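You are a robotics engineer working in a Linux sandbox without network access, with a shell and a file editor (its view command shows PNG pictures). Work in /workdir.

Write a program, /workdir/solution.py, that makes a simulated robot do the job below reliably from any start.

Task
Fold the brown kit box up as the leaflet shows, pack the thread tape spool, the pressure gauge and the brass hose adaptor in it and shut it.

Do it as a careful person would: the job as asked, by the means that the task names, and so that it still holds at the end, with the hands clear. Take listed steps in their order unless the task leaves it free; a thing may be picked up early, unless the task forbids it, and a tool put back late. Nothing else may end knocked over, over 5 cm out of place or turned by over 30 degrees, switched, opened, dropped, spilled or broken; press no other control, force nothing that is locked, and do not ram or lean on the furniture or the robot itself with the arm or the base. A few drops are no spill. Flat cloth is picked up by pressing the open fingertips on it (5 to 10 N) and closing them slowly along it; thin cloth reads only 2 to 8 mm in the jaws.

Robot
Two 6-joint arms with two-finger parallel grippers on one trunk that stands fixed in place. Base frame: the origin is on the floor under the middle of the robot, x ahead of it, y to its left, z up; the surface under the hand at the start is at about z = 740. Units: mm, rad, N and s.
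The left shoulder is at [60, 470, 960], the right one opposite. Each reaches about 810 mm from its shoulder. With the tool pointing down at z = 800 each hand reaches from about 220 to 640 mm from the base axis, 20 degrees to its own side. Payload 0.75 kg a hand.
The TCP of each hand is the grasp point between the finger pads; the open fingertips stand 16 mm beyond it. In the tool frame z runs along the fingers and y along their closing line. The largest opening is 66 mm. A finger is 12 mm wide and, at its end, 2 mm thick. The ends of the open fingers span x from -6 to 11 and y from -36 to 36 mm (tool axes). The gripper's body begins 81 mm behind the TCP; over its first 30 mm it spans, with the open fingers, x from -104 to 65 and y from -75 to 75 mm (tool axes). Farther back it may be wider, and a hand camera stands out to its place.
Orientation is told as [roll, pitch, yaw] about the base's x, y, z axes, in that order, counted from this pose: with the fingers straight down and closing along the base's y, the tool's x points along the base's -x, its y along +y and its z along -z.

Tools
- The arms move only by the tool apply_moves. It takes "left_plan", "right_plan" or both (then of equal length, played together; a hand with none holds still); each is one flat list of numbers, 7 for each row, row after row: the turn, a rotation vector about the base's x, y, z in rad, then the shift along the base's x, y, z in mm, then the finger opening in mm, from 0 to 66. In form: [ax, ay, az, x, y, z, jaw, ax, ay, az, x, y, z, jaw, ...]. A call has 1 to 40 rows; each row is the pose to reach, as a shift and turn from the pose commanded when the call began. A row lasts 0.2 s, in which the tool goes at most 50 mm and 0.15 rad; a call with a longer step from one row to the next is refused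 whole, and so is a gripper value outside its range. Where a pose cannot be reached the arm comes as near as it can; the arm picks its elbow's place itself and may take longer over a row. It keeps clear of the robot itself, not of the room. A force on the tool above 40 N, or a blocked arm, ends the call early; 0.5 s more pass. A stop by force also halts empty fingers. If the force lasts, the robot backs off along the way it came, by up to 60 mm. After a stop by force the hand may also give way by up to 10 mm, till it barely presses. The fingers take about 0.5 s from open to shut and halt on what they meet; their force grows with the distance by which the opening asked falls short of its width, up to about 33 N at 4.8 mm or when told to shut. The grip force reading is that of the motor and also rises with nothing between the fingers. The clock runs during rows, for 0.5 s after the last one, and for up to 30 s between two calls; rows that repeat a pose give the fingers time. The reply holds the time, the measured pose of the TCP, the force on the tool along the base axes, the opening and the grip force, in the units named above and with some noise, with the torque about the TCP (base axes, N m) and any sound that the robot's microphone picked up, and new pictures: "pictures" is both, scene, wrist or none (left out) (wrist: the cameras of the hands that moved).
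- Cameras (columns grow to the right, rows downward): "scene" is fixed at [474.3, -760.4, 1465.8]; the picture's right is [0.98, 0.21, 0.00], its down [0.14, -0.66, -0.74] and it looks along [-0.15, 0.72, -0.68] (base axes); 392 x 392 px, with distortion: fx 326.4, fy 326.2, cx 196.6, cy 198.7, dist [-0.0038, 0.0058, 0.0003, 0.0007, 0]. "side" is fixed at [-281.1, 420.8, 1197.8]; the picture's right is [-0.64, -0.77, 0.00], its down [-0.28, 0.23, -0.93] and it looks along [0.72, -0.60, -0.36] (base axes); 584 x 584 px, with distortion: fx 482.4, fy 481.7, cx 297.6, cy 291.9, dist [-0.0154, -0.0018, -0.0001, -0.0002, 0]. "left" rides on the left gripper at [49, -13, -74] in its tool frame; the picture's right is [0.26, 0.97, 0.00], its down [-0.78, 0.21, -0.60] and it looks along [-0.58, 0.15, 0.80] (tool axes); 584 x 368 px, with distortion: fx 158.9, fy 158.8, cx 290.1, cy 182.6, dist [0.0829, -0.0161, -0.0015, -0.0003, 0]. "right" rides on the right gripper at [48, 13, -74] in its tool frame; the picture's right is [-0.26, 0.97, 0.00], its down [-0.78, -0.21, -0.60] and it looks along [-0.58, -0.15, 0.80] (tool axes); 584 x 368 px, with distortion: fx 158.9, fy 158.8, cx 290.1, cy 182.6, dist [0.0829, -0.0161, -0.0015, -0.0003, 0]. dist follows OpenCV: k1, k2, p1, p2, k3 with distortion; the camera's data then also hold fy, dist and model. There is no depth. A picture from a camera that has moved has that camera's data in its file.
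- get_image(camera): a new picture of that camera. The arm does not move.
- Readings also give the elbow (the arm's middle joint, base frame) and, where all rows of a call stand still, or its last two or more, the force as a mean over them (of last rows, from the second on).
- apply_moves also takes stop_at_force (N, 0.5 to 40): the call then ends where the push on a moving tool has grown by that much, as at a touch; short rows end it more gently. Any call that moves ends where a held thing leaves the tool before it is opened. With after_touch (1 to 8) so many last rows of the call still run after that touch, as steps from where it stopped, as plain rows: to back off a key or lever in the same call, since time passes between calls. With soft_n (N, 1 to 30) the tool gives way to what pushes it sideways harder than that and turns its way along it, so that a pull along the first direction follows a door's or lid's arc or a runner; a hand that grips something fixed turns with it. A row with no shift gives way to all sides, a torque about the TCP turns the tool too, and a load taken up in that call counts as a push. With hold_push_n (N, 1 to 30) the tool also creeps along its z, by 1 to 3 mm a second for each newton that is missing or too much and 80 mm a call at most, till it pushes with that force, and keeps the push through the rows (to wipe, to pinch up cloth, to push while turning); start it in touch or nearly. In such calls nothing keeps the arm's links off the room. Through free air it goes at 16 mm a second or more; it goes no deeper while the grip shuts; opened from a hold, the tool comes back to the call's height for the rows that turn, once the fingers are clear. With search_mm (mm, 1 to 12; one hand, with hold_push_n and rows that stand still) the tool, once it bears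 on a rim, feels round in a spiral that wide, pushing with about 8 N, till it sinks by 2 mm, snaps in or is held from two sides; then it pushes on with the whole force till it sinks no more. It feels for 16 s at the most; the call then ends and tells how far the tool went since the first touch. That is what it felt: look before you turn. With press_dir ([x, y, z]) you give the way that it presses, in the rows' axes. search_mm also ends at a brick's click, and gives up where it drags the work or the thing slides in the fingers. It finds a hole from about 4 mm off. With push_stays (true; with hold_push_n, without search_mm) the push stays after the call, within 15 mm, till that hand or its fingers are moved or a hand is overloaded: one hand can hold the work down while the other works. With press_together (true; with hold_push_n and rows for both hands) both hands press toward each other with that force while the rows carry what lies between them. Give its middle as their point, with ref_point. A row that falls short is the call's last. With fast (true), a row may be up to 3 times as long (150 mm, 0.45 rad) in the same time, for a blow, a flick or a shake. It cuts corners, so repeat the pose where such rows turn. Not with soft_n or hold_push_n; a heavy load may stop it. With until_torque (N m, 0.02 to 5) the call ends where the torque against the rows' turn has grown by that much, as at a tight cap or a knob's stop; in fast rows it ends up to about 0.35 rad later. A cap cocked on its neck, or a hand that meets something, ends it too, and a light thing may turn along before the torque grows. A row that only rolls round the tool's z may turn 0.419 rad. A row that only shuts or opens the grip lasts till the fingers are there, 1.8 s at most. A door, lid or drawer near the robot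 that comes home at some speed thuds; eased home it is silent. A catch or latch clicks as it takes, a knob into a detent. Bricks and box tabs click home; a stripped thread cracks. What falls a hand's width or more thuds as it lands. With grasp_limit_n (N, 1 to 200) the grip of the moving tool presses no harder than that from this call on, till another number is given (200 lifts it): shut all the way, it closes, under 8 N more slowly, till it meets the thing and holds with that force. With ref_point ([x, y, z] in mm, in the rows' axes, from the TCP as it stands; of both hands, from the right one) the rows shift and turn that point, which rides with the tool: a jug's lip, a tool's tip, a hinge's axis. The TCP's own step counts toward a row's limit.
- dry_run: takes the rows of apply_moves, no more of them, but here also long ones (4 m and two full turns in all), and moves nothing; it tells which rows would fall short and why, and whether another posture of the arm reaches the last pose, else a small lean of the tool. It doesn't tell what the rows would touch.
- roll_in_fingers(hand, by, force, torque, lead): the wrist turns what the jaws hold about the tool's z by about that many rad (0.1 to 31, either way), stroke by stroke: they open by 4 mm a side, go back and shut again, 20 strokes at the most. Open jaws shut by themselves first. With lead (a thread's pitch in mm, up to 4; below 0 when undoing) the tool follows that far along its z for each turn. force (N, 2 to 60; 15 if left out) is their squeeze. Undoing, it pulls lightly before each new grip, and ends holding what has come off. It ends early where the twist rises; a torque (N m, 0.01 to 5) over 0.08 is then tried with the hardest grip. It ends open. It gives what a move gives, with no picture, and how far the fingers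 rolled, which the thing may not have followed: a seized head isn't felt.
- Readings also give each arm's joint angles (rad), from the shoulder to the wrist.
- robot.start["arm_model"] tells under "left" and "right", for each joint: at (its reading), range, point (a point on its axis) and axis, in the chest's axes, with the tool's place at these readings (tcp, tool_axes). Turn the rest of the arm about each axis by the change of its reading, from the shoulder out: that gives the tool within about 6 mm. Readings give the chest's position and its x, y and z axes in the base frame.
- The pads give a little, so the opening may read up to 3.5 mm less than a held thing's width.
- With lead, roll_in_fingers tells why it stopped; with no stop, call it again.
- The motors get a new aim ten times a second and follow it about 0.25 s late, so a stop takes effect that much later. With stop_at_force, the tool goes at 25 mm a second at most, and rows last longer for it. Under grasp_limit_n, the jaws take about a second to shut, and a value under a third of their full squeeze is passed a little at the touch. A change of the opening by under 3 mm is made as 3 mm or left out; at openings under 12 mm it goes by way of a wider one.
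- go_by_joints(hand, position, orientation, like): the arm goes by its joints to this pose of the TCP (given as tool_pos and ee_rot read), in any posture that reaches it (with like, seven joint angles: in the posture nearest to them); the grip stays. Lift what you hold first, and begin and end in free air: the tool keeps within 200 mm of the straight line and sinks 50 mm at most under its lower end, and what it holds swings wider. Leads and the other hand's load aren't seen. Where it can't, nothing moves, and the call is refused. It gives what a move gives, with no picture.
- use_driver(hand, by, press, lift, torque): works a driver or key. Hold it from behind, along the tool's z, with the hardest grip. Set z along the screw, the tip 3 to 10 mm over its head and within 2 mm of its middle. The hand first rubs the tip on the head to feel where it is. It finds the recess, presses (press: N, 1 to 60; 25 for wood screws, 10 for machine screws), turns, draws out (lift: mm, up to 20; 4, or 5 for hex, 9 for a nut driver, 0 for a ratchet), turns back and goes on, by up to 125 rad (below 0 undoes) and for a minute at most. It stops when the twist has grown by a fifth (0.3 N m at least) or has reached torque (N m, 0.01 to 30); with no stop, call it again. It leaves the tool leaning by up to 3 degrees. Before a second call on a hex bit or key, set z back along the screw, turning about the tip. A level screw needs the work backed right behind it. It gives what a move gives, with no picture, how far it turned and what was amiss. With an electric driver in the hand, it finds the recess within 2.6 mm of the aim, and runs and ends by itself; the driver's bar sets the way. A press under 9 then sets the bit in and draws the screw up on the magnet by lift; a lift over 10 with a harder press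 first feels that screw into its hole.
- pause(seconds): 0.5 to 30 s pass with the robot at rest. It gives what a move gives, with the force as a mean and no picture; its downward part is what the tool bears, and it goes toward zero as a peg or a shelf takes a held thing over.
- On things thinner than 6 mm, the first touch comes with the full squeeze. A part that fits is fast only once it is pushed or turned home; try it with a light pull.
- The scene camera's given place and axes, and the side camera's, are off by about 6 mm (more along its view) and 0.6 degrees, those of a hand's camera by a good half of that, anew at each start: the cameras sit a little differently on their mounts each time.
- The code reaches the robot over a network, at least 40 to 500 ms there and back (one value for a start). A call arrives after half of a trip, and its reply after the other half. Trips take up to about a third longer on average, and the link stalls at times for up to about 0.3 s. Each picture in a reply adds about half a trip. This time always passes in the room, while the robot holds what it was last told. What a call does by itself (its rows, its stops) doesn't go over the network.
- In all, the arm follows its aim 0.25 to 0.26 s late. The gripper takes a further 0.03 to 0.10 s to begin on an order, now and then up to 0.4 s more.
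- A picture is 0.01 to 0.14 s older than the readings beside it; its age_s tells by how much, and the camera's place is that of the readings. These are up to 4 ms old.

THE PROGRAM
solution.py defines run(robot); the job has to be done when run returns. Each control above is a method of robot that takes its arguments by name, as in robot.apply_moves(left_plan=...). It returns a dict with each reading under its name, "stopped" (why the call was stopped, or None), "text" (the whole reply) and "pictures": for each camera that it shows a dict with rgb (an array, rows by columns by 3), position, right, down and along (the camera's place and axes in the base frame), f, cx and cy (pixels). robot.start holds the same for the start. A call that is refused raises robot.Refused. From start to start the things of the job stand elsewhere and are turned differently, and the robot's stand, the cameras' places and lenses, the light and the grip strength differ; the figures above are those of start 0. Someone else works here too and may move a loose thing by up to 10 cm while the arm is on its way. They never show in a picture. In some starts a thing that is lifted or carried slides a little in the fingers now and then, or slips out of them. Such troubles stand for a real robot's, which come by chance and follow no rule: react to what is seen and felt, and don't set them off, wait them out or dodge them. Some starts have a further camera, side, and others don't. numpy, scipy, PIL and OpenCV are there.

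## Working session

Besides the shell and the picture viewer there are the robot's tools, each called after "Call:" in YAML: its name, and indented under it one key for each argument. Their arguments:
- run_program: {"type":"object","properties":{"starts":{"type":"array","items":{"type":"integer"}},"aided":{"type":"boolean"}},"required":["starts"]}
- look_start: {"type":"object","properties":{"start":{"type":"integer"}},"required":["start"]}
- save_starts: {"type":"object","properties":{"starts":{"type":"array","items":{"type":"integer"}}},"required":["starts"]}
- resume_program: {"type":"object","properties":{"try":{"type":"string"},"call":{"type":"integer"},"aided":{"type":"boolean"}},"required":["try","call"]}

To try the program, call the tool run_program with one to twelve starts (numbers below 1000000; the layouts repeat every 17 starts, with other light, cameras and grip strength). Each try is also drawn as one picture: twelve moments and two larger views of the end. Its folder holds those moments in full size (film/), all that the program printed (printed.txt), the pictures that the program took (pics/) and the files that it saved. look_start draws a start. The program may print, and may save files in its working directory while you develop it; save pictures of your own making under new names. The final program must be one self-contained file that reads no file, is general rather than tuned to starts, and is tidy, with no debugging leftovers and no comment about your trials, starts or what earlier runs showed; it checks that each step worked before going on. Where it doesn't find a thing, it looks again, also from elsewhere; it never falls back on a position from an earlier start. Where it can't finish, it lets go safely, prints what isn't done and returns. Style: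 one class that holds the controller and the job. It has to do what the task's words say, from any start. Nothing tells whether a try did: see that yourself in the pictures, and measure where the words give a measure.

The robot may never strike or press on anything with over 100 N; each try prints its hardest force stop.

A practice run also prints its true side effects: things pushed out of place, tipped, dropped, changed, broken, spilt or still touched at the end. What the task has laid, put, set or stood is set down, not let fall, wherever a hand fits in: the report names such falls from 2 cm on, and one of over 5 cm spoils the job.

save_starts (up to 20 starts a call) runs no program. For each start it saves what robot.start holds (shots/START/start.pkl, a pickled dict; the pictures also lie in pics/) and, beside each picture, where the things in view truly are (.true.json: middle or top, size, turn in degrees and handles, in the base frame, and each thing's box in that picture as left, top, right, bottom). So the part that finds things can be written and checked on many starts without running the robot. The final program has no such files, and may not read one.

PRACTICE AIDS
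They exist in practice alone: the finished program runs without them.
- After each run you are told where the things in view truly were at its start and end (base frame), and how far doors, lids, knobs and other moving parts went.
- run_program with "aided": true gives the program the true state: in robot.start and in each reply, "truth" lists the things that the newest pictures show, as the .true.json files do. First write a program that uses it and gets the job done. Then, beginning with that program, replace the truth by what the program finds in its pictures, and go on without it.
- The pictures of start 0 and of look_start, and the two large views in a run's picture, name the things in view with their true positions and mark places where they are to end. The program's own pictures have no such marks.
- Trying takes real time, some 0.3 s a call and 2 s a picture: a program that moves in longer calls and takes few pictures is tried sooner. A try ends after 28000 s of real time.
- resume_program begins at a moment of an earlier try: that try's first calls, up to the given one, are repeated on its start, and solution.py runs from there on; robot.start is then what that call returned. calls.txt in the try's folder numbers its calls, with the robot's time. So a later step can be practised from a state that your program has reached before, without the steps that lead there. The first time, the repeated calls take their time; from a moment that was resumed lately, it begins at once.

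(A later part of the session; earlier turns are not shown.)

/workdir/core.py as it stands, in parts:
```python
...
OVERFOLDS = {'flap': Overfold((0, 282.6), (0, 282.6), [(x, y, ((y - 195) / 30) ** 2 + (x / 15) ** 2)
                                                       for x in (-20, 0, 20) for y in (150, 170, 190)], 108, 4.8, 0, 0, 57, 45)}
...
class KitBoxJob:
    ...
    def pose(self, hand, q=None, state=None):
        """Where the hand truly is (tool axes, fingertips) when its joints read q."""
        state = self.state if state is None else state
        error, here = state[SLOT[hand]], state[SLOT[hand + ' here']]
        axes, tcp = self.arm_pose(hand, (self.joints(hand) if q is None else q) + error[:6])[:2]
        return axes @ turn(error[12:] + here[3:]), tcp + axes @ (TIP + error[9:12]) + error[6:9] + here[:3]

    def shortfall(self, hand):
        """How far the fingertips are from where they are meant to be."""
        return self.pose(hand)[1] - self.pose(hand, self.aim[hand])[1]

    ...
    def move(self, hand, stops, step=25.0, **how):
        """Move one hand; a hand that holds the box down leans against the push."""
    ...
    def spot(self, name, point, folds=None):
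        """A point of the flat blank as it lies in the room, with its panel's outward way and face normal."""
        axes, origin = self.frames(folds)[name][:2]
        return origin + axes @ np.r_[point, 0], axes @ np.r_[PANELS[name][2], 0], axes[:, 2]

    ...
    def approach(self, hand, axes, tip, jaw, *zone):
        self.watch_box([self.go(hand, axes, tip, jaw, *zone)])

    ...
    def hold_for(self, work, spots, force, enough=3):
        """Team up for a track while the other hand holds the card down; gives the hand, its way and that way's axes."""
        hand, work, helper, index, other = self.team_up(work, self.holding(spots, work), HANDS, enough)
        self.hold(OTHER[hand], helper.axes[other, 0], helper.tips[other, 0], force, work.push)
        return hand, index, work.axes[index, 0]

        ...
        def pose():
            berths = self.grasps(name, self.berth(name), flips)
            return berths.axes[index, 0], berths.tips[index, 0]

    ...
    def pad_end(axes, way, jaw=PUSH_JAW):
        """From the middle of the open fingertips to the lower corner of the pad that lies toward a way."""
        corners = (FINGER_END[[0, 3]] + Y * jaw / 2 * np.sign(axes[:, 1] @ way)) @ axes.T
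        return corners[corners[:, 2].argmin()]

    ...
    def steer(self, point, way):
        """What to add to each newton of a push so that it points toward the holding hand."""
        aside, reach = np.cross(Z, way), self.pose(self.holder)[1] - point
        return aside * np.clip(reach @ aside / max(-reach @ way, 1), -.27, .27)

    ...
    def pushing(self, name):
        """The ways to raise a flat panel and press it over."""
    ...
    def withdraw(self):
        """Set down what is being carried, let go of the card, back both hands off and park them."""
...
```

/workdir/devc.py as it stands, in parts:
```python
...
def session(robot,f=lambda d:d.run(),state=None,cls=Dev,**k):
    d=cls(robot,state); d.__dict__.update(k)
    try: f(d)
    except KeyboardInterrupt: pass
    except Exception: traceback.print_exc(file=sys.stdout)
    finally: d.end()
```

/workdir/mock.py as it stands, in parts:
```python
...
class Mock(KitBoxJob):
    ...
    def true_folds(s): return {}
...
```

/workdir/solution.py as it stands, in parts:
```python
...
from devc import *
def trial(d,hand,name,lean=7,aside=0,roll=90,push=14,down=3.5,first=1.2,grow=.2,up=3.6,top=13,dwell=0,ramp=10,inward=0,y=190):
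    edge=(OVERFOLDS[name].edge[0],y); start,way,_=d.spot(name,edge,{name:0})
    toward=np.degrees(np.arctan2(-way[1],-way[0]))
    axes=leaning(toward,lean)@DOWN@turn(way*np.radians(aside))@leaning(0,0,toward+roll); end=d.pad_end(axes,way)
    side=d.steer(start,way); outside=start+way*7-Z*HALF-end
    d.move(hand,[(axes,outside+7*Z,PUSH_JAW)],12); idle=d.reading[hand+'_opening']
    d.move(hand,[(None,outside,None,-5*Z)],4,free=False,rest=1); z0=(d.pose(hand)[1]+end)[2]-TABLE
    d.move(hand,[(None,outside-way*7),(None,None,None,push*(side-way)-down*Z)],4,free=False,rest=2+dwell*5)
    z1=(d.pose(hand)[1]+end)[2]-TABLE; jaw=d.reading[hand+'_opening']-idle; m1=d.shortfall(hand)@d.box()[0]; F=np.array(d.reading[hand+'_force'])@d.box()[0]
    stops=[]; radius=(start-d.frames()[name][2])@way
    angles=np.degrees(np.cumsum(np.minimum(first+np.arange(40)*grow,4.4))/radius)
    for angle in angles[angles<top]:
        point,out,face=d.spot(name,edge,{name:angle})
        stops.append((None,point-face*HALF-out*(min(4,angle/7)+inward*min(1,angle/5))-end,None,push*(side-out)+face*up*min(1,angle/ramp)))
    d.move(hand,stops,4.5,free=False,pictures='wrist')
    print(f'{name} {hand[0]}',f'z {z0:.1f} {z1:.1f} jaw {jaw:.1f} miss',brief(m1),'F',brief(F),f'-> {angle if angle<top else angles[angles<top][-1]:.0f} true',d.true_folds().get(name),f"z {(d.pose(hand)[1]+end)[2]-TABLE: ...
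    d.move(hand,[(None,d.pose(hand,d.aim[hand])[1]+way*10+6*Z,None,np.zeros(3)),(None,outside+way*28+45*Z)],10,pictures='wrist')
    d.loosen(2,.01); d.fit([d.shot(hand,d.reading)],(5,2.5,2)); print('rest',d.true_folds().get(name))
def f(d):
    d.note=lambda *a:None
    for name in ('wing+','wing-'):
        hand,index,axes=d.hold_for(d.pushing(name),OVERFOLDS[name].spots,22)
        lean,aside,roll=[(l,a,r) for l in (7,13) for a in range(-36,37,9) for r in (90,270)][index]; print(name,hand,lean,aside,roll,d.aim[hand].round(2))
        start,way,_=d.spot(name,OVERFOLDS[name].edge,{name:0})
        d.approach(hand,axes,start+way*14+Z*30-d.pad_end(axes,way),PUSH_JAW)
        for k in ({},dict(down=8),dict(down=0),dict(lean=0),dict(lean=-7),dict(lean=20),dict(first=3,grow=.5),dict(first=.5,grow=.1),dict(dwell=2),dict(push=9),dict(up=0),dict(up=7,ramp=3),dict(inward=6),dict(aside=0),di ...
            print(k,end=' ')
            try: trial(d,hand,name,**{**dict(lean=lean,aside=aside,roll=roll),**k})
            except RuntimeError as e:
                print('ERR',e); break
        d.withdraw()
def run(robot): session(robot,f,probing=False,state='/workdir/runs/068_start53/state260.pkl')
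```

```bash
cd /workdir; cat runs/069_start53/out.txt | cut -c1-200
```

```text
wing+ left 7 -9 90 [-0.4 -0.3  2.2 -0.1  1.1  0.4]
{} wing+ l z -3.0 -1.8 jaw 1.8 miss (-1.9 1.5 -1.8) F (8.1 10.1 0.0) -> 11 true 10.7 z 5.1 jaw 1.8 miss (-0.5 0.8 -2.5) rest 0.1
{'down': 8} wing+ l z -3.0 -2.4 jaw 1.5 miss (-1.6 1.2 -2.4) F (16.0 2.3 4.9) -> 11 true 10.4 z 5.4 jaw 1.8 miss (-0.4 1.0 -2.2) rest 0.1
{'down': 0} wing+ l z -2.8 -2.2 jaw 1.5 miss (-1.7 1.8 -2.2) F (12.6 5.5 -1.9) -> 11 true 0.2 z 5.9 jaw 0.0 miss (-45.4 -27.9 -1.8) rest 0.2
{'lean': 0} wing+ l z -0.5 0.5 jaw 0.0 miss (-37.9 -23.9 0.5) F (4.1 -1.8 1.5) -> 11 true 0.1 z 0.9 jaw 0.0 miss (-37.7 -21.0 -6.7) rest 0.1
{'lean': -7} wing+ l z 3.4 4.0 jaw -0.7 miss (-30.1 -21.1 4.0) F (3.3 1.5 5.6) -> 11 true 0.3 z 3.7 jaw -0.3 miss (-30.5 -19.9 -4.0) rest 0.3
{'lean': 20} wing+ l z -2.6 1.6 jaw 1.5 miss (-2.4 -4.5 1.6) F (9.3 6.6 0.8) -> 11 true 11.6 z 8.7 jaw 1.8 miss (-1.6 -4.7 1.0) rest 0.0
{'first': 3, 'grow': 0.5} wing+ l z -2.8 -2.2 jaw 1.5 miss (-2.4 0.7 -2.2) F (15.3 2.2 -0.4) -> 9 true 5.1 z 1.6 jaw 1.5 miss (-0.9 0.3 -4.7) rest 0.6
{'first': 0.5, 'grow': 0.1} wing+ l z -2.6 -2.3 jaw 1.8 miss (-2.1 1.2 -2.3) F (14.7 2.7 -1.4) -> 13 true 9.8 z 4.6 jaw 1.8 miss (0.1 -0.2 -4.5) rest 0.0
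{'dwell': 2} wing+ l z -2.7 -2.3 jaw 1.5 miss (-1.7 0.1 -2.3) F (15.5 2.2 -0.1) -> 11 true 8.9 z 4.3 jaw 1.8 miss (-0.4 0.2 -3.4) rest 0.2
{'push': 9} wing+ l z -2.8 -2.1 jaw 1.2 miss (-1.7 2.0 -2.1) F (7.3 4.8 -2.3) -> 11 true 0.2 z 6.7 jaw 0.0 miss (-32.0 -21.2 -0.9) rest 0.2
{'up': 0} wing+ l z -2.8 -1.7 jaw 1.5 miss (-2.0 1.6 -1.7) F (7.5 9.7 -0.7) -> 11 true 7.2 z 3.1 jaw 1.8 miss (-0.5 1.2 -4.6) rest 0.3
{'up': 7, 'ramp': 3} wing+ l z -2.8 -2.3 jaw 1.5 miss (-1.7 0.6 -2.3) F (18.4 1.2 1.0) -> 11 true 0.9 z 5.9 jaw 0.0 miss (-39.5 -28.5 -1.8) rest 0.8
{'inward': 6} wing+ l z -3.0 -2.0 jaw 1.8 miss (-1.9 1.4 -2.0) F (9.0 9.8 -0.6) -> 11 true 14.3 z 7.5 jaw 2.1 miss (4.7 0.3 0.9) rest 1.7
{'aside': 0} wing+ l z -2.8 -2.4 jaw 1.8 miss (-2.2 0.9 -2.4) F (12.8 3.3 -1.2) -> 11 true 8.8 z 3.1 jaw 1.8 miss (-0.5 0.6 -4.6) rest 2.6
{'aside': 18} wing+ l z -1.8 2.8 jaw 1.5 miss (-1.4 -4.4 2.8) F (13.0 3.4 1.1) -> 11 true 10.4 z 6.4 jaw 1.8 miss (-0.1 -4.4 -1.3) rest 2.6
{'aside': -18} wing+ l z -2.5 -2.2 jaw 1.5 miss (-2.5 0.9 -2.2) F (14.6 3.5 0.6) -> 11 true 9.1 z 2.6 jaw 1.5 miss (-0.9 0.2 -5.1) rest 2.0
{} wing+ l z -2.8 -1.8 jaw 1.8 miss (-1.7 2.2 -1.8) F (9.0 9.4 -1.0) -> 11 true 11.4 z 4.5 jaw 1.8 miss (-0.4 0.1 -3.2) rest 2.1
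wing- right 7 0 270 [ 0.7  0.7  1.2 -0.1  1.3 -1.6]
{} wing- r z -3.0 -2.6 jaw 1.5 miss (1.0 -2.8 -2.6) F (-21.6 -1.8 2.0) -> 11 true 7.6 z 1.7 jaw 2.1 miss (-0.2 -2.7 -6.0) rest 0.0
{'down': 8} wing- r z -3.1 -3.2 jaw 1.5 miss (0.9 -3.9 -3.2) F (-14.0 0.3 5.1) -> 11 true 8.6 z 2.6 jaw 2.4 miss (0.0 -4.0 -5.0) rest 0.0
{'down': 0} wing- r z -2.1 -1.3 jaw 2.1 miss (1.6 -6.8 -1.3) F (-25.0 -4.2 2.1) -> 11 true 8.4 z 3.6 jaw 1.8 miss (0.1 -6.9 -4.1) rest 0.0
{'lean': 0} wing- r z -0.7 2.9 jaw 0.0 miss (16.2 -21.1 2.9) F (-8.3 -3.1 0.9) -> 11 true 0.0 z 19.5 jaw 0.0 miss (23.1 -19.2 11.8) rest 0.0
{'lean': -7} wing- r z 3.0 3.2 jaw 0.0 miss (14.9 -23.3 3.2) F (-9.4 -3.4 0.1) -> 11 true 0.1 z 18.2 jaw 0.0 miss (21.6 -21.7 10.5) rest 0.1
{'lean': 20} wing- r z -2.3 -2.3 jaw 1.5 miss (2.0 -3.6 -2.3) F (-15.9 -1.0 2.9) -> 11 true 6.6 z 2.3 jaw 1.8 miss (0.5 -3.7 -5.4) rest 0.1
{'first': 3, 'grow': 0.5} wing- r z -3.6 -3.0 jaw 1.5 miss (0.8 -3.5 -3.0) F (-21.6 -2.0 2.2) -> 9 true 7.4 z 1.4 jaw 2.1 miss (0.1 -3.5 -4.9) rest 0.1
{'first': 0.5, 'grow': 0.1} wing- r z -2.5 -3.0 jaw 1.2 miss (0.9 -3.5 -3.0) F (-17.0 -1.0 2.2) -> 13 true 11.8 z 4.8 jaw 2.4 miss (-0.3 -3.6 -4.2) rest 0.0
{'dwell': 2} wing- r z -3.7 -2.7 jaw 1.8 miss (1.5 -5.1 -2.7) F (-20.5 -3.5 1.7) -> 11 true 7.9 z 1.6 jaw 2.4 miss (0.2 -5.2 -6.0) rest 0.0
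{'push': 9} wing- r z -3.0 -2.1 jaw 0.9 miss (0.7 -4.2 -2.1) F (-13.9 -2.3 2.0) -> 11 true 9.3 z 3.1 jaw 1.8 miss (-0.4 -4.4 -4.5) rest 0.0
{'up': 0} wing- r z -3.7 -3.2 jaw 1.8 miss (1.3 -4.4 -3.2) F (-16.6 -0.3 2.4) -> 11 true 4.8 z -0.2 jaw 2.1 miss (-0.2 -4.5 -7.9) rest 0.1
{'up': 7, 'ramp': 3} wing- r z -3.7 -2.4 jaw 1.5 miss (1.1 -2.1 -2.4) F (-21.4 -2.8 2.0) -> 11 true 12.1 z 5.2 jaw 2.7 miss (1.0 -1.9 -2.5) rest 2.8
{'inward': 6} wing- r z -3.4 -2.3 jaw 1.8 miss (1.1 -3.1 -2.3) F (-14.8 0.5 3.2) -> 11 true 11.4 z 2.6 jaw 3.1 miss (-5.2 -2.8 -3.9) rest 3.6
{'aside': 0} wing- r z -3.5 -3.4 jaw 1.8 miss (0.6 -3.0 -3.4) F (-14.5 1.0 2.2) -> 11 true 11.8 z 3.1 jaw 2.4 miss (0.4 -3.2 -4.6) rest 3.3
{'aside': 18} wing- r z -2.7 -2.5 jaw 1.5 miss (1.2 -1.0 -2.4) F (-17.8 -1.4 1.5) -> 11 true 13.0 z 4.9 jaw 2.4 miss (0.2 -1.0 -2.7) rest 4.0
{'aside': -18} wing- r z -2.5 -1.7 jaw 1.8 miss (0.8 -4.2 -1.7) F (-20.9 -1.2 3.3) -> 11 true 13.1 z 4.7 jaw 2.4 miss (0.3 -4.1 -3.0) rest 3.7
{} wing- r z -3.7 -3.1 jaw 1.5 miss (0.7 -3.5 -3.1) F (-16.4 -0.3 0.3) -> 11 true 16.7 z 6.0 jaw 2.1 miss (0.7 -3.9 -1.7) rest 4.7
```

```bash
cd /workdir; python3 - <<'E'
s=open('solution.py').read()
i=s.index("    print(f'{name} {hand[0]}'"); j=s.index("    d.move(hand,[(None,d.pose(hand,d.aim[hand])[1]+way*10")
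s=s[:i]+"    print(f'{push}:{d.true_folds().get(name):.0f}({(d.pose(hand)[1]+end)[2]-TABLE-z0:.0f},j{jaw:.1f})',end='')\n"+s[j:]
s=s.replace("print('rest',d.true_folds().get(name))","print(f'r{d.true_folds().get(name):.0f}',end='  ')")
i=s.index("def f(d):")
s=s[:i]+'''def f(d):
    d.note=lambda *a:None
    for name in ('wing+',):
        hand,index,axes=d.hold_for(d.pushing(name),OVERFOLDS[name].spots,22)
        lean,aside,roll=[(l,a,r) for l in (7,13) for a in range(-36,37,9) for r in (90,270)][index]; print(name,hand,lean,aside,roll,d.aim[hand].round(2))
        start,way,_=d.spot(name,OVERFOLDS[name].edge,{name:0})
        d.approach(hand,axes,start+way*14+Z*30-d.pad_end(axes,way),PUSH_JAW)
        for k in ({},dict(down=8),dict(lean=13),dict(lean=20),dict(lean=28),dict(first=.3,grow=.06),dict(up=0),dict(aside=0),dict(aside=-27),dict(aside=18),dict(lean=4,aside=0),{}):
            print(k,end=' ')
            for push in (5,7,9,12,17):
                try: trial(d,hand,name,**{**dict(lean=lean,aside=aside,roll=roll,push=push,top=11.5),**k})
                except RuntimeError as e:
                    print('ERR',e); return
            print()
        d.withdraw()
def run(robot): session(robot,f,probing=False,state='/workdir/runs/068_start53/state260.pkl')
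'''
open('solution.py','w').write(s)
E
python3 -c "import solution"
```

```text
(no output)
```

Call:
resume_program:
  try: "068_start53"
  call: 260
  aided: true

```text
start 53: the program ran to its end; ended at 942 s after 77 calls; force stops 1, the hardest at 40 N; side effects: kit box lid is still touched; picture: runs/070_start53/film.png
truly, at the start (base frame, mm): brown kit box middle [425.0, 62.0, 741.0], turned 22.0 degrees; thread tape spool middle [266.0, -309.0, 749.0], turned 54.0 degrees; brown kit box inside top [425.0, 64.0, 743.0], turned 22.0 degrees; pressure gauge middle [513.0, -219.0, 750.0], turned -68.0 degrees; brass hose adaptor middle [422.0, -228.0, 751.0], turned -55.0 degrees; brown kit box left side middle [326.0, 21.0, 741.0], turned to -0.0 degrees (shut 90.0, open 0.0); brown kit box left back ear middle [291.0, 106.0, 741.0], turned to 0.0 degrees (shut 90.0, open 0.0); brown kit box left front ear middle [362.0, -64.0, 741.0], turned to -0.0 degrees (shut 90.0, open 0.0); brown kit box back wall middle [390.0, 148.0, 741.0], turned to -0.0 degrees (shut 90.0, open 0.0); brown kit box left lid wing middle [267.0, 194.0, 741.0], turned to 0.0 degrees (shut 90.0, open 0.0); brown kit box front wall middle [460.0, -23.0, 741.0], turned to -0.0 degrees (shut 90.0, open 0.0); brown kit box lid middle [357.0, 228.0, 741.0], turned to -0.0 degrees (shut 90.0, open 0.0); brown kit box wall top middle [471.0, -50.0, 741.0], turned to -0.0 degrees (shut 90.0, open 0.0); brown kit box inner wall middle [482.0, -76.0, 741.0], turned to -0.0 degrees (shut 90.0, open 0.0); brown kit box right side middle [524.0, 103.0, 741.0], turned to -0.0 degrees (shut 90.0, open 0.0); brown kit box right back ear middle [489.0, 188.0, 741.0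], turned to 0.0 degrees (shut 90.0, open 0.0)
truly, at the end (base frame, mm): brown kit box middle [389.0, -61.0, 742.0], turned 11.0 degrees; thread tape spool middle [266.0, -309.0, 749.0], turned 54.0 degrees; pressure gauge middle [513.0, -219.0, 750.0], turned -68.0 degrees; brass hose adaptor middle [422.0, -228.0, 751.0], turned -55.0 degrees; brown kit box lid middle [355.0, 115.0, 741.0], turned to 0.0 degrees (shut 90.0, open 0.0); brown kit box right lid wing middle [449.0, 136.0, 742.0], turned to 0.3 degrees (shut 90.0, open 0.0); brown kit box back wall middle [371.0, 30.0, 742.0], turned to -0.1 degrees (shut 90.0, open 0.0); brown kit box left lid wing middle [260.0, 100.0, 742.0], turned to 0.5 degrees (shut 90.0, open 0.0); brown kit box right back ear middle [428.0, 13.0, 767.0], turned to 84.9 degrees (shut 90.0, open 0.0); brown kit box left back ear middle [324.0, -6.0, 767.0], turned to 85.1 degrees (shut 90.0, open 0.0); brown kit box lid flap middle [342.0, 186.0, 760.0], turned to 59.9 degrees (shut 90.0, open 0.0); brown kit box right side middle [469.0, -46.0, 767.0], turned to 90.1 degrees (shut 90.0, open 0.0); brown kit box left side middle [308.0, -76.0, 767.0], turned to 89.9 degrees (shut 90.0, open 0.0); brown kit box inner wall middle [400.0, -120.0, 768.0], turned to 97.7 degrees (shut 90.0, open 0.0); brown kit box wall top middle [400.0, -123.0, 793.0], turned to 81.4 degrees (shut 90.0, open 0.0); brown kit box front wall middle [401.0, -127.0, 767.0], turned to 89.5 degrees (shut 90.0, open 0.0)
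truly, parts that move: brown kit box left side turns from 90 (shut) to 0 (open) degrees: -0 at the start, -0 to 90 on the way, 89.9 at the end; brown kit box left back ear turns from 90 (shut) to 0 (open) degrees: 0 at the start, 0 to 85.2 on the way, 85.1 at the end; brown kit box left front ear turns from 90 (shut) to 0 (open) degrees: -0 at the start, -0 to -0 on the way, -0 at the end; brown kit box back wall turns from 90 (shut) to 0 (open) degrees: -0 at the start, -0.1 to -0 on the way, -0.1 at the end; brown kit box left lid wing turns from 90 (shut) to 0 (open) degrees: 0 at the start, 0 to 0.5 on the way, 0.5 at the end; brown kit box front wall turns from 90 (shut) to 0 (open) degrees: -0 at the start, -0 to 89.5 on the way, 89.5 at the end; brown kit box lid turns from 90 (shut) to 0 (open) degrees: -0 at the start, -0 to 0.1 on the way, 0 at the end; brown kit box wall top turns from 90 (shut) to 0 (open) degrees: -0 at the start, -0 to 81.4 on the way, 81.4 at the end
```

```bash
cd /workdir; cat runs/070_start53/out.txt | cut -c1-200
```

```text
wing+ left 7 -9 90 [-0.4 -0.3  2.2 -0.1  1.1  0.4]
{} 5:0(11,j0.9)r0  7:0(11,j0.9)r0  9:0(10,j1.2)r0  12:0(10,j1.5)r0  17:9(8,j2.1)r0  
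{'down': 8} 5:0(10,j0.9)r0  7:1(12,j0.9)r1  9:9(7,j0.9)r0  12:8(7,j1.5)r0  17:6(5,j2.1)r0  
{'lean': 13} 5:0(11,j0.6)r0  7:1(11,j0.9)r1  9:0(11,j0.9)r0  12:8(6,j1.5)r0     [337] stopped stopped in row 10 (right hand): the force on the tool passed its limit at 40 N (the readings are from afte
ERR a move ended early (stopped in row 10 (right hand): the force on the tool passed its limit at 40 N (the readings are from after the stop) (hand on the other arm); the commanded pose is now the mea
```

```bash
cd /workdir; python3 - <<'E'
s=open('solution.py').read()
i=s.index("        for k in ({},"); j=s.index("                try: trial")
s=s[:i]+'''        for k in (dict(down=8),dict(down=14),dict(first=.3,grow=.06),dict(up=0),dict(up=0,down=8),dict(aside=0),dict(lean=4,aside=0),dict(inward=5),dict(down=8,first=.3,grow=.06),dict(aside=-20),dict(lean=13,down=8),dict(lean=20,down=8),{}):
            print(k,end=' ')
            for push in (5,7,9,11):
'''+s[j:]
open('solution.py','w').write(s)
E
python3 -c "import solution"
```

```text
(no output)
```

Call:
resume_program:
  try: "068_start53"
  call: 260
  aided: true

```text
start 53: the program ran to its end; ended at 1341 s after 271 calls; force stops 0; side effects: none; picture: runs/071_start53/film.png
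truly, at the start (base frame, mm): brown kit box middle [425.0, 62.0, 741.0], turned 22.0 degrees; thread tape spool middle [266.0, -309.0, 749.0], turned 54.0 degrees; brown kit box inside top [425.0, 64.0, 743.0], turned 22.0 degrees; pressure gauge middle [513.0, -219.0, 750.0], turned -68.0 degrees; brass hose adaptor middle [422.0, -228.0, 751.0], turned -55.0 degrees; brown kit box left side middle [326.0, 21.0, 741.0], turned to -0.0 degrees (shut 90.0, open 0.0); brown kit box left back ear middle [291.0, 106.0, 741.0], turned to 0.0 degrees (shut 90.0, open 0.0); brown kit box left front ear middle [362.0, -64.0, 741.0], turned to -0.0 degrees (shut 90.0, open 0.0); brown kit box back wall middle [390.0, 148.0, 741.0], turned to -0.0 degrees (shut 90.0, open 0.0); brown kit box left lid wing middle [267.0, 194.0, 741.0], turned to 0.0 degrees (shut 90.0, open 0.0); brown kit box front wall middle [460.0, -23.0, 741.0], turned to -0.0 degrees (shut 90.0, open 0.0); brown kit box lid middle [357.0, 228.0, 741.0], turned to -0.0 degrees (shut 90.0, open 0.0); brown kit box wall top middle [471.0, -50.0, 741.0], turned to -0.0 degrees (shut 90.0, open 0.0); brown kit box inner wall middle [482.0, -76.0, 741.0], turned to -0.0 degrees (shut 90.0, open 0.0); brown kit box right side middle [524.0, 103.0, 741.0], turned to -0.0 degrees (shut 90.0, open 0.0); brown kit box right back ear middle [489.0, 188.0, 741.0], turned to 0.0 degrees (shut 90.0, open 0.0)
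truly, at the end (base frame, mm): brown kit box middle [377.0, -76.0, 742.0], turned 14.0 degrees; thread tape spool middle [266.0, -309.0, 749.0], turned 54.0 degrees; brown kit box inside top [377.0, -74.0, 743.0], turned 14.0 degrees; pressure gauge middle [513.0, -219.0, 750.0], turned -68.0 degrees; brass hose adaptor middle [422.0, -228.0, 751.0], turned -55.0 degrees; brown kit box lid flap middle [316.0, 168.0, 760.0], turned to 59.5 degrees (shut 90.0, open 0.0); brown kit box wall top middle [393.0, -137.0, 793.0], turned to 81.7 degrees (shut 90.0, open 0.0); brown kit box front wall middle [393.0, -140.0, 767.0], turned to 89.5 degrees (shut 90.0, open 0.0); brown kit box inner wall middle [392.0, -133.0, 768.0], turned to 97.4 degrees (shut 90.0, open 0.0); brown kit box left side middle [298.0, -95.0, 767.0], turned to 89.6 degrees (shut 90.0, open 0.0); brown kit box right lid wing middle [426.0, 125.0, 742.0], turned to 0.4 degrees (shut 90.0, open 0.0); brown kit box lid middle [333.0, 98.0, 742.0], turned to -0.0 degrees (shut 90.0, open 0.0); brown kit box left lid wing middle [240.0, 78.0, 742.0], turned to 0.5 degrees (shut 90.0, open 0.0); brown kit box left back ear middle [309.0, -25.0, 767.0], turned to 84.8 degrees (shut 90.0, open 0.0); brown kit box right side middle [456.0, -56.0, 767.0], turned to 90.0 degrees (shut 90.0, open 0.0); brown kit box back wall middle [355.0, 14.0, 742.0], turned to 0.0 degrees (shut 90.0, open 0.0)
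truly, parts that move: brown kit box left side turns from 90 (shut) to 0 (open) degrees: -0 at the start, -0 to 90 on the way, 89.6 at the end; brown kit box left back ear turns from 90 (shut) to 0 (open) degrees: 0 at the start, 0 to 85.2 on the way, 84.8 at the end; brown kit box left front ear turns from 90 (shut) to 0 (open) degrees: -0 at the start, -0 to -0 on the way, -0 at the end; brown kit box back wall turns from 90 (shut) to 0 (open) degrees: -0 at the start, -0.1 to -0 on the way, 0 at the end; brown kit box left lid wing turns from 90 (shut) to 0 (open) degrees: 0 at the start, 0 to 0.5 on the way, 0.5 at the end; brown kit box front wall turns from 90 (shut) to 0 (open) degrees: -0 at the start, -0 to 89.5 on the way, 89.5 at the end; brown kit box lid turns from 90 (shut) to 0 (open) degrees: -0 at the start, -0 to 0.1 on the way, -0 at the end; brown kit box wall top turns from 90 (shut) to 0 (open) degrees: -0 at the start, -0 to 81.7 on the way, 81.7 at the end
```

```bash
cd /workdir; cat runs/071_start53/out.txt | cut -c1-200
```

```text
wing+ left 7 -9 90 [-0.4 -0.3  2.2 -0.1  1.1  0.4]
{'down': 8} 5:0(10,j0.6)r0  7:0(10,j0.6)r0  9:0(9,j1.2)r0  11:0(8,j1.5)r0  
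{'down': 14} 5:9(7,j0.6)r0  7:0(10,j0.9)r0  9:0(10,j0.9)r0  11:8(6,j1.2)r0  
{'first': 0.3, 'grow': 0.06} 5:0(10,j0.6)r0  7:0(10,j0.9)r0  9:0(10,j1.2)r0  11:0(10,j1.2)r0  
{'up': 0} 5:9(7,j0.6)r0  7:6(5,j0.9)r0  9:8(6,j1.2)r0  11:6(4,j1.2)r0  
{'up': 0, 'down': 8} 5:7(6,j0.9)r0  7:8(6,j0.6)r0  9:9(7,j1.2)r0  11:8(7,j1.2)r0  
{'aside': 0} 5:0(11,j0.6)r0  7:10(8,j0.6)r0  9:0(12,j1.2)r0  11:9(7,j1.5)r0  
{'lean': 4, 'aside': 0} 5:0(11,j0.6)r0  7:0(9,j0.9)r0  9:0(10,j1.2)r0  11:9(7,j1.5)r0  
{'inward': 5} 5:12(9,j0.6)r0  7:0(10,j0.6)r0  9:0(8,j1.2)r0  11:10(8,j1.2)r0  
{'down': 8, 'first': 0.3, 'grow': 0.06} 5:0(11,j0.6)r0  7:10(8,j0.6)r0  9:0(9,j1.2)r0  11:10(8,j1.2)r0  
{'aside': -20} 5:0(10,j0.6)r0  7:0(9,j0.9)r0  9:9(7,j0.9)r0  11:0(9,j1.2)r0  
{'lean': 13, 'down': 8} 5:0(11,j0.3)r0  7:0(9,j0.6)r0  9:1(9,j0.9)r1  11:9(6,j1.5)r0  
{'lean': 20, 'down': 8} 5:1(9,j0.3)r1  7:0(9,j0.6)r0  9:1(9,j0.9)r1  11:0(10,j0.6)r0  
{} 5:0(10,j0.6)r0  7:0(10,j0.9)r0  9:12(9,j1.2)r0  11:0(10,j1.2)r0  
```

```bash
cd /workdir; python3 - <<'E'
s=open('solution.py').read()
i=s.index("        for k in (dict"); j=s.index("                try: trial")
s=s[:i]+'''        for k in (dict(top=2),dict(top=4),dict(top=7),dict(up=0,top=14.5),dict(steps=True,top=14.5),dict(up=0,top=18)):
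            print(k,end=' ')
            for push in (7,9,7,9,9,11):
'''+s[j:]
s=s.replace("inward=0,y=190):","inward=0,y=190,steps=False):")
s=s.replace("    d.move(hand,stops,4.5,free=False,pictures='wrist')\n","""    if steps:
        for stop in stops[:-1]:
            d.move(hand,[stop],4.5,free=False,rest=0); print(f"{(d.pose(hand)[1]+end)[2]-TABLE-z0:.1f}"+'*'*int(abs(d.shortfall(hand)@way)>8),end=',')
        stops=stops[-1:]
    d.move(hand,stops,4.5,free=False,pictures='wrist')
""")
open('solution.py','w').write(s)
E
python3 -c "import solution"; cat solution.py
```

```text
import sys; sys.path.insert(0,'/workdir')
from devc import *
def trial(d,hand,name,lean=7,aside=0,roll=90,push=14,down=3.5,first=1.2,grow=.2,up=3.6,top=13,dwell=0,ramp=10,inward=0,y=190,steps=False):
    edge=(OVERFOLDS[name].edge[0],y); start,way,_=d.spot(name,edge,{name:0})
    toward=np.degrees(np.arctan2(-way[1],-way[0]))
    axes=leaning(toward,lean)@DOWN@turn(way*np.radians(aside))@leaning(0,0,toward+roll); end=d.pad_end(axes,way)
    side=d.steer(start,way); outside=start+way*7-Z*HALF-end
    d.move(hand,[(axes,outside+7*Z,PUSH_JAW)],12); idle=d.reading[hand+'_opening']
    d.move(hand,[(None,outside,None,-5*Z)],4,free=False,rest=1); z0=(d.pose(hand)[1]+end)[2]-TABLE
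    d.move(hand,[(None,outside-way*7),(None,None,None,push*(side-way)-down*Z)],4,free=False,rest=2+dwell*5)
    z1=(d.pose(hand)[1]+end)[2]-TABLE; jaw=d.reading[hand+'_opening']-idle; m1=d.shortfall(hand)@d.box()[0]; F=np.array(d.reading[hand+'_force'])@d.box()[0]
    stops=[]; radius=(start-d.frames()[name][2])@way
    angles=np.degrees(np.cumsum(np.minimum(first+np.arange(40)*grow,4.4))/radius)
    for angle in angles[angles<top]:
        point,out,face=d.spot(name,edge,{name:angle})
        stops.append((None,point-face*HALF-out*(min(4,angle/7)+inward*min(1,angle/5))-end,None,push*(side-out)+face*up*min(1,angle/ramp)))
    if steps:
        for stop in stops[:-1]:
            d.move(hand,[stop],4.5,free=False,rest=0); print(f"{(d.pose(hand)[1]+end)[2]-TABLE-z0:.1f}"+'*'*int(abs(d.shortfall(hand)@way)>8),end=',')
        stops=stops[-1:]
    d.move(hand,stops,4.5,free=False,pictures='wrist')
    print(f'{push}:{d.true_folds().get(name):.0f}({(d.pose(hand)[1]+end)[2]-TABLE-z0:.0f},j{jaw:.1f})',end='')
    d.move(hand,[(None,d.pose(hand,d.aim[hand])[1]+way*10+6*Z,None,np.zeros(3)),(None,outside+way*28+45*Z)],10,pictures='wrist')
    d.loosen(2,.01); d.fit([d.shot(hand,d.reading)],(5,2.5,2)); print(f'r{d.true_folds().get(name):.0f}',end='  ')
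def f(d):
    d.note=lambda *a:None
    for name in ('wing+',):
        hand,index,axes=d.hold_for(d.pushing(name),OVERFOLDS[name].spots,22)
        lean,aside,roll=[(l,a,r) for l in (7,13) for a in range(-36,37,9) for r in (90,270)][index]; print(name,hand,lean,aside,roll,d.aim[hand].round(2))
        start,way,_=d.spot(name,OVERFOLDS[name].edge,{name:0})
        d.approach(hand,axes,start+way*14+Z*30-d.pad_end(axes,way),PUSH_JAW)
        for k in (dict(top=2),dict(top=4),dict(top=7),dict(up=0,top=14.5),dict(steps=True,top=14.5),dict(up=0,top=18)):
            print(k,end=' ')
            for push in (7,9,7,9,9,11):
                try: trial(d,hand,name,**{**dict(lean=lean,aside=aside,roll=roll,push=push,top=11.5),**k})
                except RuntimeError as e:
                    print('ERR',e); return
            print()
        d.withdraw()
def run(robot): session(robot,f,probing=False,state='/workdir/runs/068_start53/state260.pkl')
```

Call:
resume_program:
  try: "068_start53"
  call: 260
  aided: true

```text
start 53: the program ran to its end; ended at 1181 s after 221 calls; force stops 0; side effects: none; picture: runs/072_start53/film.png
truly, at the start (base frame, mm): brown kit box middle [425.0, 62.0, 741.0], turned 22.0 degrees; thread tape spool middle [266.0, -309.0, 749.0], turned 54.0 degrees; brown kit box inside top [425.0, 64.0, 743.0], turned 22.0 degrees; pressure gauge middle [513.0, -219.0, 750.0], turned -68.0 degrees; brass hose adaptor middle [422.0, -228.0, 751.0], turned -55.0 degrees; brown kit box left side middle [326.0, 21.0, 741.0], turned to -0.0 degrees (shut 90.0, open 0.0); brown kit box left back ear middle [291.0, 106.0, 741.0], turned to 0.0 degrees (shut 90.0, open 0.0); brown kit box left front ear middle [362.0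, -64.0, 741.0], turned to -0.0 degrees (shut 90.0, open 0.0); brown kit box back wall middle [390.0, 148.0, 741.0], turned to -0.0 degrees (shut 90.0, open 0.0); brown kit box left lid wing middle [267.0, 194.0, 741.0], turned to 0.0 degrees (shut 90.0, open 0.0); brown kit box front wall middle [460.0, -23.0, 741.0], turned to -0.0 degrees (shut 90.0, open 0.0); brown kit box lid middle [357.0, 228.0, 741.0], turned to -0.0 degrees (shut 90.0, open 0.0); brown kit box wall top middle [471.0, -50.0, 741.0], turned to -0.0 degrees (shut 90.0, open 0.0); brown kit box inner wall middle [482.0, -76.0, 741.0], turned to -0.0 degrees (shut 90.0, open 0.0); brown kit box right side middle [524.0, 103.0, 741.0], turned to -0.0 degrees (shut 90.0, open 0.0); brown kit box right back ear middle [489.0, 188.0, 741.0], turned to 0.0 degrees (shut 90.0, open 0.0)
truly, at the end (base frame, mm): brown kit box middle [376.0, -74.0, 742.0], turned 14.0 degrees; thread tape spool middle [266.0, -309.0, 749.0], turned 54.0 degrees; brown kit box inside top [376.0, -72.0, 743.0], turned 14.0 degrees; pressure gauge middle [513.0, -219.0, 750.0], turned -68.0 degrees; brass hose adaptor middle [422.0, -228.0, 751.0], turned -55.0 degrees; brown kit box lid flap middle [315.0, 170.0, 760.0], turned to 59.5 degrees (shut 90.0, open 0.0); brown kit box wall top middle [392.0, -136.0, 793.0], turned to 81.6 degrees (shut 90.0, open 0.0); brown kit box front wall middle [393.0, -139.0, 767.0], turned to 89.5 degrees (shut 90.0, open 0.0); brown kit box inner wall middle [391.0, -132.0, 768.0], turned to 97.5 degrees (shut 90.0, open 0.0); brown kit box right lid wing middle [425.0, 126.0, 743.0], turned to 5.9 degrees (shut 90.0, open 0.0); brown kit box left side middle [297.0, -94.0, 767.0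], turned to 89.7 degrees (shut 90.0, open 0.0); brown kit box lid middle [333.0, 100.0, 742.0], turned to 0.0 degrees (shut 90.0, open 0.0); brown kit box left lid wing middle [239.0, 79.0, 742.0], turned to 0.6 degrees (shut 90.0, open 0.0); brown kit box left back ear middle [309.0, -23.0, 767.0], turned to 84.9 degrees (shut 90.0, open 0.0); brown kit box right side middle [455.0, -54.0, 767.0], turned to 90.0 degrees (shut 90.0, open 0.0); brown kit box back wall middle [354.0, 15.0, 742.0], turned to -0.0 degrees (shut 90.0, open 0.0)
truly, parts that move: brown kit box left side turns from 90 (shut) to 0 (open) degrees: -0 at the start, -0 to 90 on the way, 89.7 at the end; brown kit box left back ear turns from 90 (shut) to 0 (open) degrees: 0 at the start, 0 to 85.2 on the way, 84.9 at the end; brown kit box left front ear turns from 90 (shut) to 0 (open) degrees: -0 at the start, -0 to -0 on the way, -0 at the end; brown kit box back wall turns from 90 (shut) to 0 (open) degrees: -0 at the start, -0.1 to -0 on the way, -0 at the end; brown kit box left lid wing turns from 90 (shut) to 0 (open) degrees: 0 at the start, 0 to 0.6 on the way, 0.6 at the end; brown kit box front wall turns from 90 (shut) to 0 (open) degrees: -0 at the start, -0 to 89.5 on the way, 89.5 at the end; brown kit box lid turns from 90 (shut) to 0 (open) degrees: -0 at the start, -0 to 0.1 on the way, 0 at the end; brown kit box wall top turns from 90 (shut) to 0 (open) degrees: -0 at the start, -0 to 81.6 on the way, 81.6 at the end
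```

```bash
cd /workdir; cat runs/072_start53/out.txt | cut -c1-420
```

```text
wing+ left 7 -9 90 [-0.4 -0.3  2.2 -0.1  1.1  0.4]
{'top': 2} 7:2(1,j0.9)r1  9:2(1,j1.2)r1  7:3(2,j0.9)r1  9:4(3,j1.2)r1  9:2(2,j1.2)r1  11:4(3,j1.2)r1  
{'top': 4} 7:4(2,j0.9)r1  9:4(3,j0.9)r1  7:4(3,j0.6)r1  9:4(3,j1.2)r1  9:3(2,j1.5)r1  11:4(3,j1.2)r0  
{'top': 7} 7:6(5,j0.9)r1  9:5(4,j1.2)r1  7:6(4,j0.9)r1  9:3(2,j1.2)r1  9:6(5,j1.2)r0  11:5(4,j1.2)r1  
{'up': 0, 'top': 14.5} 7:12(9,j1.2)r0  9:12(9,j1.2)r0  7:12(10,j0.9)r0  9:10(8,j1.2)r1  9:12(9,j1.2)r0  11:10(8,j1.5)r1  
{'steps': True, 'top': 14.5} 1.0,2.2,3.8,6.1,8.6,7:14(10,j0.9)r0  1.7,2.2,3.1,4.7,9.9*,9:2(10,j1.2)r2  1.3,2.7,4.8,6.2,9.0,7:15(11,j0.9)r1  2.4,4.1,5.9,6.9,8.7,9:14(10,j0.9)r2  1.6,3.4,4.9,6.8,9.0,9:16(11,j1.2)r2  0.9,2.8,5.0,6.8,8.5,11:16(11,j1.2)r4  
{'up': 0, 'top': 18} 7:19(12,j0.9)r4  9:17(11,j1.2)r4  7:16(10,j1.2)r4  9:18(11,j1.2)r5  9:20(12,j0.9)r5  11:20(12,j1.2)r6  
```

```bash
cd /workdir; python3 - <<'E'
s=open('solution.py').read()
i=s.index("        for k in (dict"); j=s.index("        d.withdraw()")
s=s[:i]+'''        for rep in range(10):
            for k in (dict(),dict(up=0,top=14.5),dict(steer=0),dict(flat=True)):
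                try: trial(d,hand,name,**{**dict(lean=lean,aside=aside,roll=roll,push=9,top=11.5),**k})
                except RuntimeError as e:
                    print('ERR',e); return
            print()
'''+s[j:]
s=s.replace("steps=False):","steps=False,steer=1,flat=False):").replace("side=d.steer(start,way);","side=d.steer(start,way)*steer;")
s=s.replace("    stops=[]; radius","    keep=d.lag[hand].copy()\n    stops=[]; radius")
s=s.replace("point-face*HALF-out*(min(4,angle/7)+inward*min(1,angle/5))-end,None,push*(side-out)","point-face*HALF-out*(min(4,angle/7)*(not flat)+inward*min(1,angle/5))-end,None,push*(side-(way if flat else out))")
open('solution.py','w').write(s)
E
python3 -c "import solution"
```

```text
(no output)
```

Call:
resume_program:
  try: "068_start53"
  call: 260
  aided: true

```text
start 53: the program ran to its end; ended at 1215 s after 211 calls; force stops 0; side effects: none; picture: runs/073_start53/film.png
truly, at the start (base frame, mm): brown kit box middle [425.0, 62.0, 741.0], turned 22.0 degrees; thread tape spool middle [266.0, -309.0, 749.0], turned 54.0 degrees; brown kit box inside top [425.0, 64.0, 743.0], turned 22.0 degrees; pressure gauge middle [513.0, -219.0, 750.0], turned -68.0 degrees; brass hose adaptor middle [422.0, -228.0, 751.0], turned -55.0 degrees; brown kit box left side middle [326.0, 21.0, 741.0], turned to -0.0 degrees (shut 90.0, open 0.0); brown kit box left back ear middle [291.0, 106.0, 741.0], turned to 0.0 degrees (shut 90.0, open 0.0); brown kit box left front ear middle [362.0, -64.0, 741.0], turned to -0.0 degrees (shut 90.0, open 0.0); brown kit box back wall middle [390.0, 148.0, 741.0], turned to -0.0 degrees (shut 90.0, open 0.0); brown kit box left lid wing middle [267.0, 194.0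, 741.0], turned to 0.0 degrees (shut 90.0, open 0.0); brown kit box front wall middle [460.0, -23.0, 741.0], turned to -0.0 degrees (shut 90.0, open 0.0); brown kit box lid middle [357.0, 228.0, 741.0], turned to -0.0 degrees (shut 90.0, open 0.0); brown kit box wall top middle [471.0, -50.0, 741.0], turned to -0.0 degrees (shut 90.0, open 0.0); brown kit box inner wall middle [482.0, -76.0, 741.0], turned to -0.0 degrees (shut 90.0, open 0.0); brown kit box right side middle [524.0, 103.0, 741.0], turned to -0.0 degrees (shut 90.0, open 0.0); brown kit box right back ear middle [489.0, 188.0, 741.0], turned to 0.0 degrees (shut 90.0, open 0.0)
truly, at the end (base frame, mm): brown kit box middle [378.0, -74.0, 742.0], turned 14.0 degrees; thread tape spool middle [266.0, -309.0, 749.0], turned 54.0 degrees; brown kit box inside top [378.0, -72.0, 743.0], turned 14.0 degrees; pressure gauge middle [513.0, -219.0, 750.0], turned -68.0 degrees; brass hose adaptor middle [422.0, -228.0, 751.0], turned -55.0 degrees; brown kit box lid flap middle [318.0, 170.0, 760.0], turned to 59.6 degrees (shut 90.0, open 0.0); brown kit box wall top middle [393.0, -135.0, 793.0], turned to 81.6 degrees (shut 90.0, open 0.0); brown kit box front wall middle [394.0, -139.0, 767.0], turned to 89.5 degrees (shut 90.0, open 0.0); brown kit box inner wall middle [392.0, -132.0, 768.0], turned to 97.5 degrees (shut 90.0, open 0.0); brown kit box right lid wing middle [428.0, 126.0, 742.0], turned to 0.4 degrees (shut 90.0, open 0.0); brown kit box lid middle [335.0, 100.0, 741.0], turned to 0.0 degrees (shut 90.0, open 0.0); brown kit box left side middle [299.0, -93.0, 767.0], turned to 89.7 degrees (shut 90.0, open 0.0); brown kit box left lid wing middle [241.0, 80.0, 742.0], turned to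 0.5 degrees (shut 90.0, open 0.0); brown kit box right side middle [457.0, -54.0, 767.0], turned to 90.0 degrees (shut 90.0, open 0.0); brown kit box left back ear middle [311.0, -23.0, 767.0], turned to 84.9 degrees (shut 90.0, open 0.0); brown kit box back wall middle [356.0, 16.0, 742.0], turned to -0.0 degrees (shut 90.0, open 0.0)
truly, parts that move: brown kit box left side turns from 90 (shut) to 0 (open) degrees: -0 at the start, -0 to 90 on the way, 89.7 at the end; brown kit box left back ear turns from 90 (shut) to 0 (open) degrees: 0 at the start, 0 to 85.2 on the way, 84.9 at the end; brown kit box left front ear turns from 90 (shut) to 0 (open) degrees: -0 at the start, -0 to -0 on the way, -0 at the end; brown kit box back wall turns from 90 (shut) to 0 (open) degrees: -0 at the start, -0.1 to -0 on the way, -0 at the end; brown kit box left lid wing turns from 90 (shut) to 0 (open) degrees: 0 at the start, 0 to 0.5 on the way, 0.5 at the end; brown kit box front wall turns from 90 (shut) to 0 (open) degrees: -0 at the start, -0 to 89.5 on the way, 89.5 at the end; brown kit box lid turns from 90 (shut) to 0 (open) degrees: -0 at the start, -0 to 0.1 on the way, 0 at the end; brown kit box wall top turns from 90 (shut) to 0 (open) degrees: -0 at the start, -0 to 81.6 on the way, 81.6 at the end
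```

```bash
cd /workdir; cat runs/073_start53/out.txt | cut -c1-420
```

```text
wing+ left 7 -9 90 [-0.4 -0.3  2.2 -0.1  1.1  0.4]
9:9(9,j1.2)r0  9:11(8,j0.9)r0  9:0(9,j0.9)r0  9:0(12,j1.2)r0  
9:9(7,j1.2)r0  9:11(9,j1.2)r0  9:12(9,j0.9)r0  9:0(10,j1.2)r0  
9:0(10,j1.2)r0  9:9(7,j1.2)r0  9:11(9,j1.2)r0  9:0(11,j1.2)r0  
9:0(10,j1.2)r0  9:10(8,j1.2)r0  9:10(8,j0.9)r0  9:0(10,j1.2)r0  
9:0(9,j1.2)r0  9:10(8,j0.9)r0  9:11(8,j1.2)r0  9:0(11,j1.2)r0  
9:10(8,j0.9)r0  9:10(8,j1.2)r0  9:0(8,j1.2)r0  9:0(10,j1.2)r0  
9:0(9,j1.2)r0  9:9(7,j1.2)r0  9:10(8,j0.9)r0  9:0(11,j1.2)r0  
9:0(8,j0.9)r0  9:8(6,j1.2)r0  9:8(7,j1.2)r0  9:10(8,j1.2)r0  
9:0(9,j1.2)r0  9:9(8,j1.2)r0  9:9(7,j1.2)r0  9:0(10,j0.9)r0  
9:1(9,j0.9)r1  9:10(8,j1.2)r0  9:9(7,j1.2)r0  9:0(11,j1.2)r0  
```

```bash
cd /workdir; cp solution.py exp_lift.py; cat > t41.py <<'E'
import glob,re,sys,collections
import numpy as np
from core import OVERFOLDS
T=collections.defaultdict(list)
for run in sys.argv[1:]:
  for f in sorted(glob.glob(f'runs/{run}_start*/out.txt')):
    k=0; cur=None; idx=None
    for l in open(f):
        m=re.match(r'\[(\d+)\] (team|at edge|lifted|rest) (.*)',l)
        if not m: continue
        if m[2]=='team': k=0; idx=re.findall(r'\[(\d+) (\d+)\]',m[3])
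        elif m[2]=='at edge':
            v=[float(x) for x in re.findall(r'-?\d+\.?\d*',m[3].split(' box')[0])]
            nm='front' if v[1]<-140 else 'flap' if abs(v[0])<50 else 'wing' if v[1]>120 else 'side'
            cur=None
            if nm in('wing','side') and idx:
                name=nm+('+' if v[0]>0 else '-'); sp=OVERFOLDS[name].spots[int(idx[0][1])//366]
                cur=dict(name=name,hand=m[3][0],k=k,sp=sp[:2],v=v,held=False,run=f.split('/')[1])
            k+=1
        elif cur:
            if m[2]=='lifted':
                a=re.search(r'(?:wing.|side.):\[(\S+)',m[3]); cur['held']=bool(a and float(a[1])>22)
            if m[2]=='rest':
                if cur['k']==0: T[(cur['name'],cur['hand'],cur['sp'][1])].append(cur['held'])
                cur=None
for k in sorted(T): print(k,sum(T[k]),'/',len(T[k]))
E
python3 t41.py 058 059 062 064 067 068
```

```text
('side+', 'l', 15) 14 / 15
('side+', 'l', 40) 11 / 15
('side+', 'l', 55) 5 / 6
('side+', 'l', 80) 1 / 2
('side+', 'r', 40) 3 / 8
('side+', 'r', 55) 4 / 11
('side-', 'l', 55) 5 / 7
('side-', 'r', 40) 26 / 34
('side-', 'r', 55) 6 / 9
('wing+', 'l', 140) 0 / 3
('wing+', 'l', 160) 6 / 22
('wing+', 'l', 180) 12 / 16
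('wing+', 'l', 205) 6 / 10
('wing+', 'r', 140) 1 / 2
('wing+', 'r', 160) 0 / 2
('wing+', 'r', 180) 1 / 1
('wing-', 'l', 140) 0 / 2
('wing-', 'l', 160) 5 / 5
('wing-', 'l', 180) 2 / 3
('wing-', 'r', 140) 2 / 6
('wing-', 'r', 160) 3 / 8
('wing-', 'r', 180) 5 / 11
('wing-', 'r', 205) 14 / 20
```

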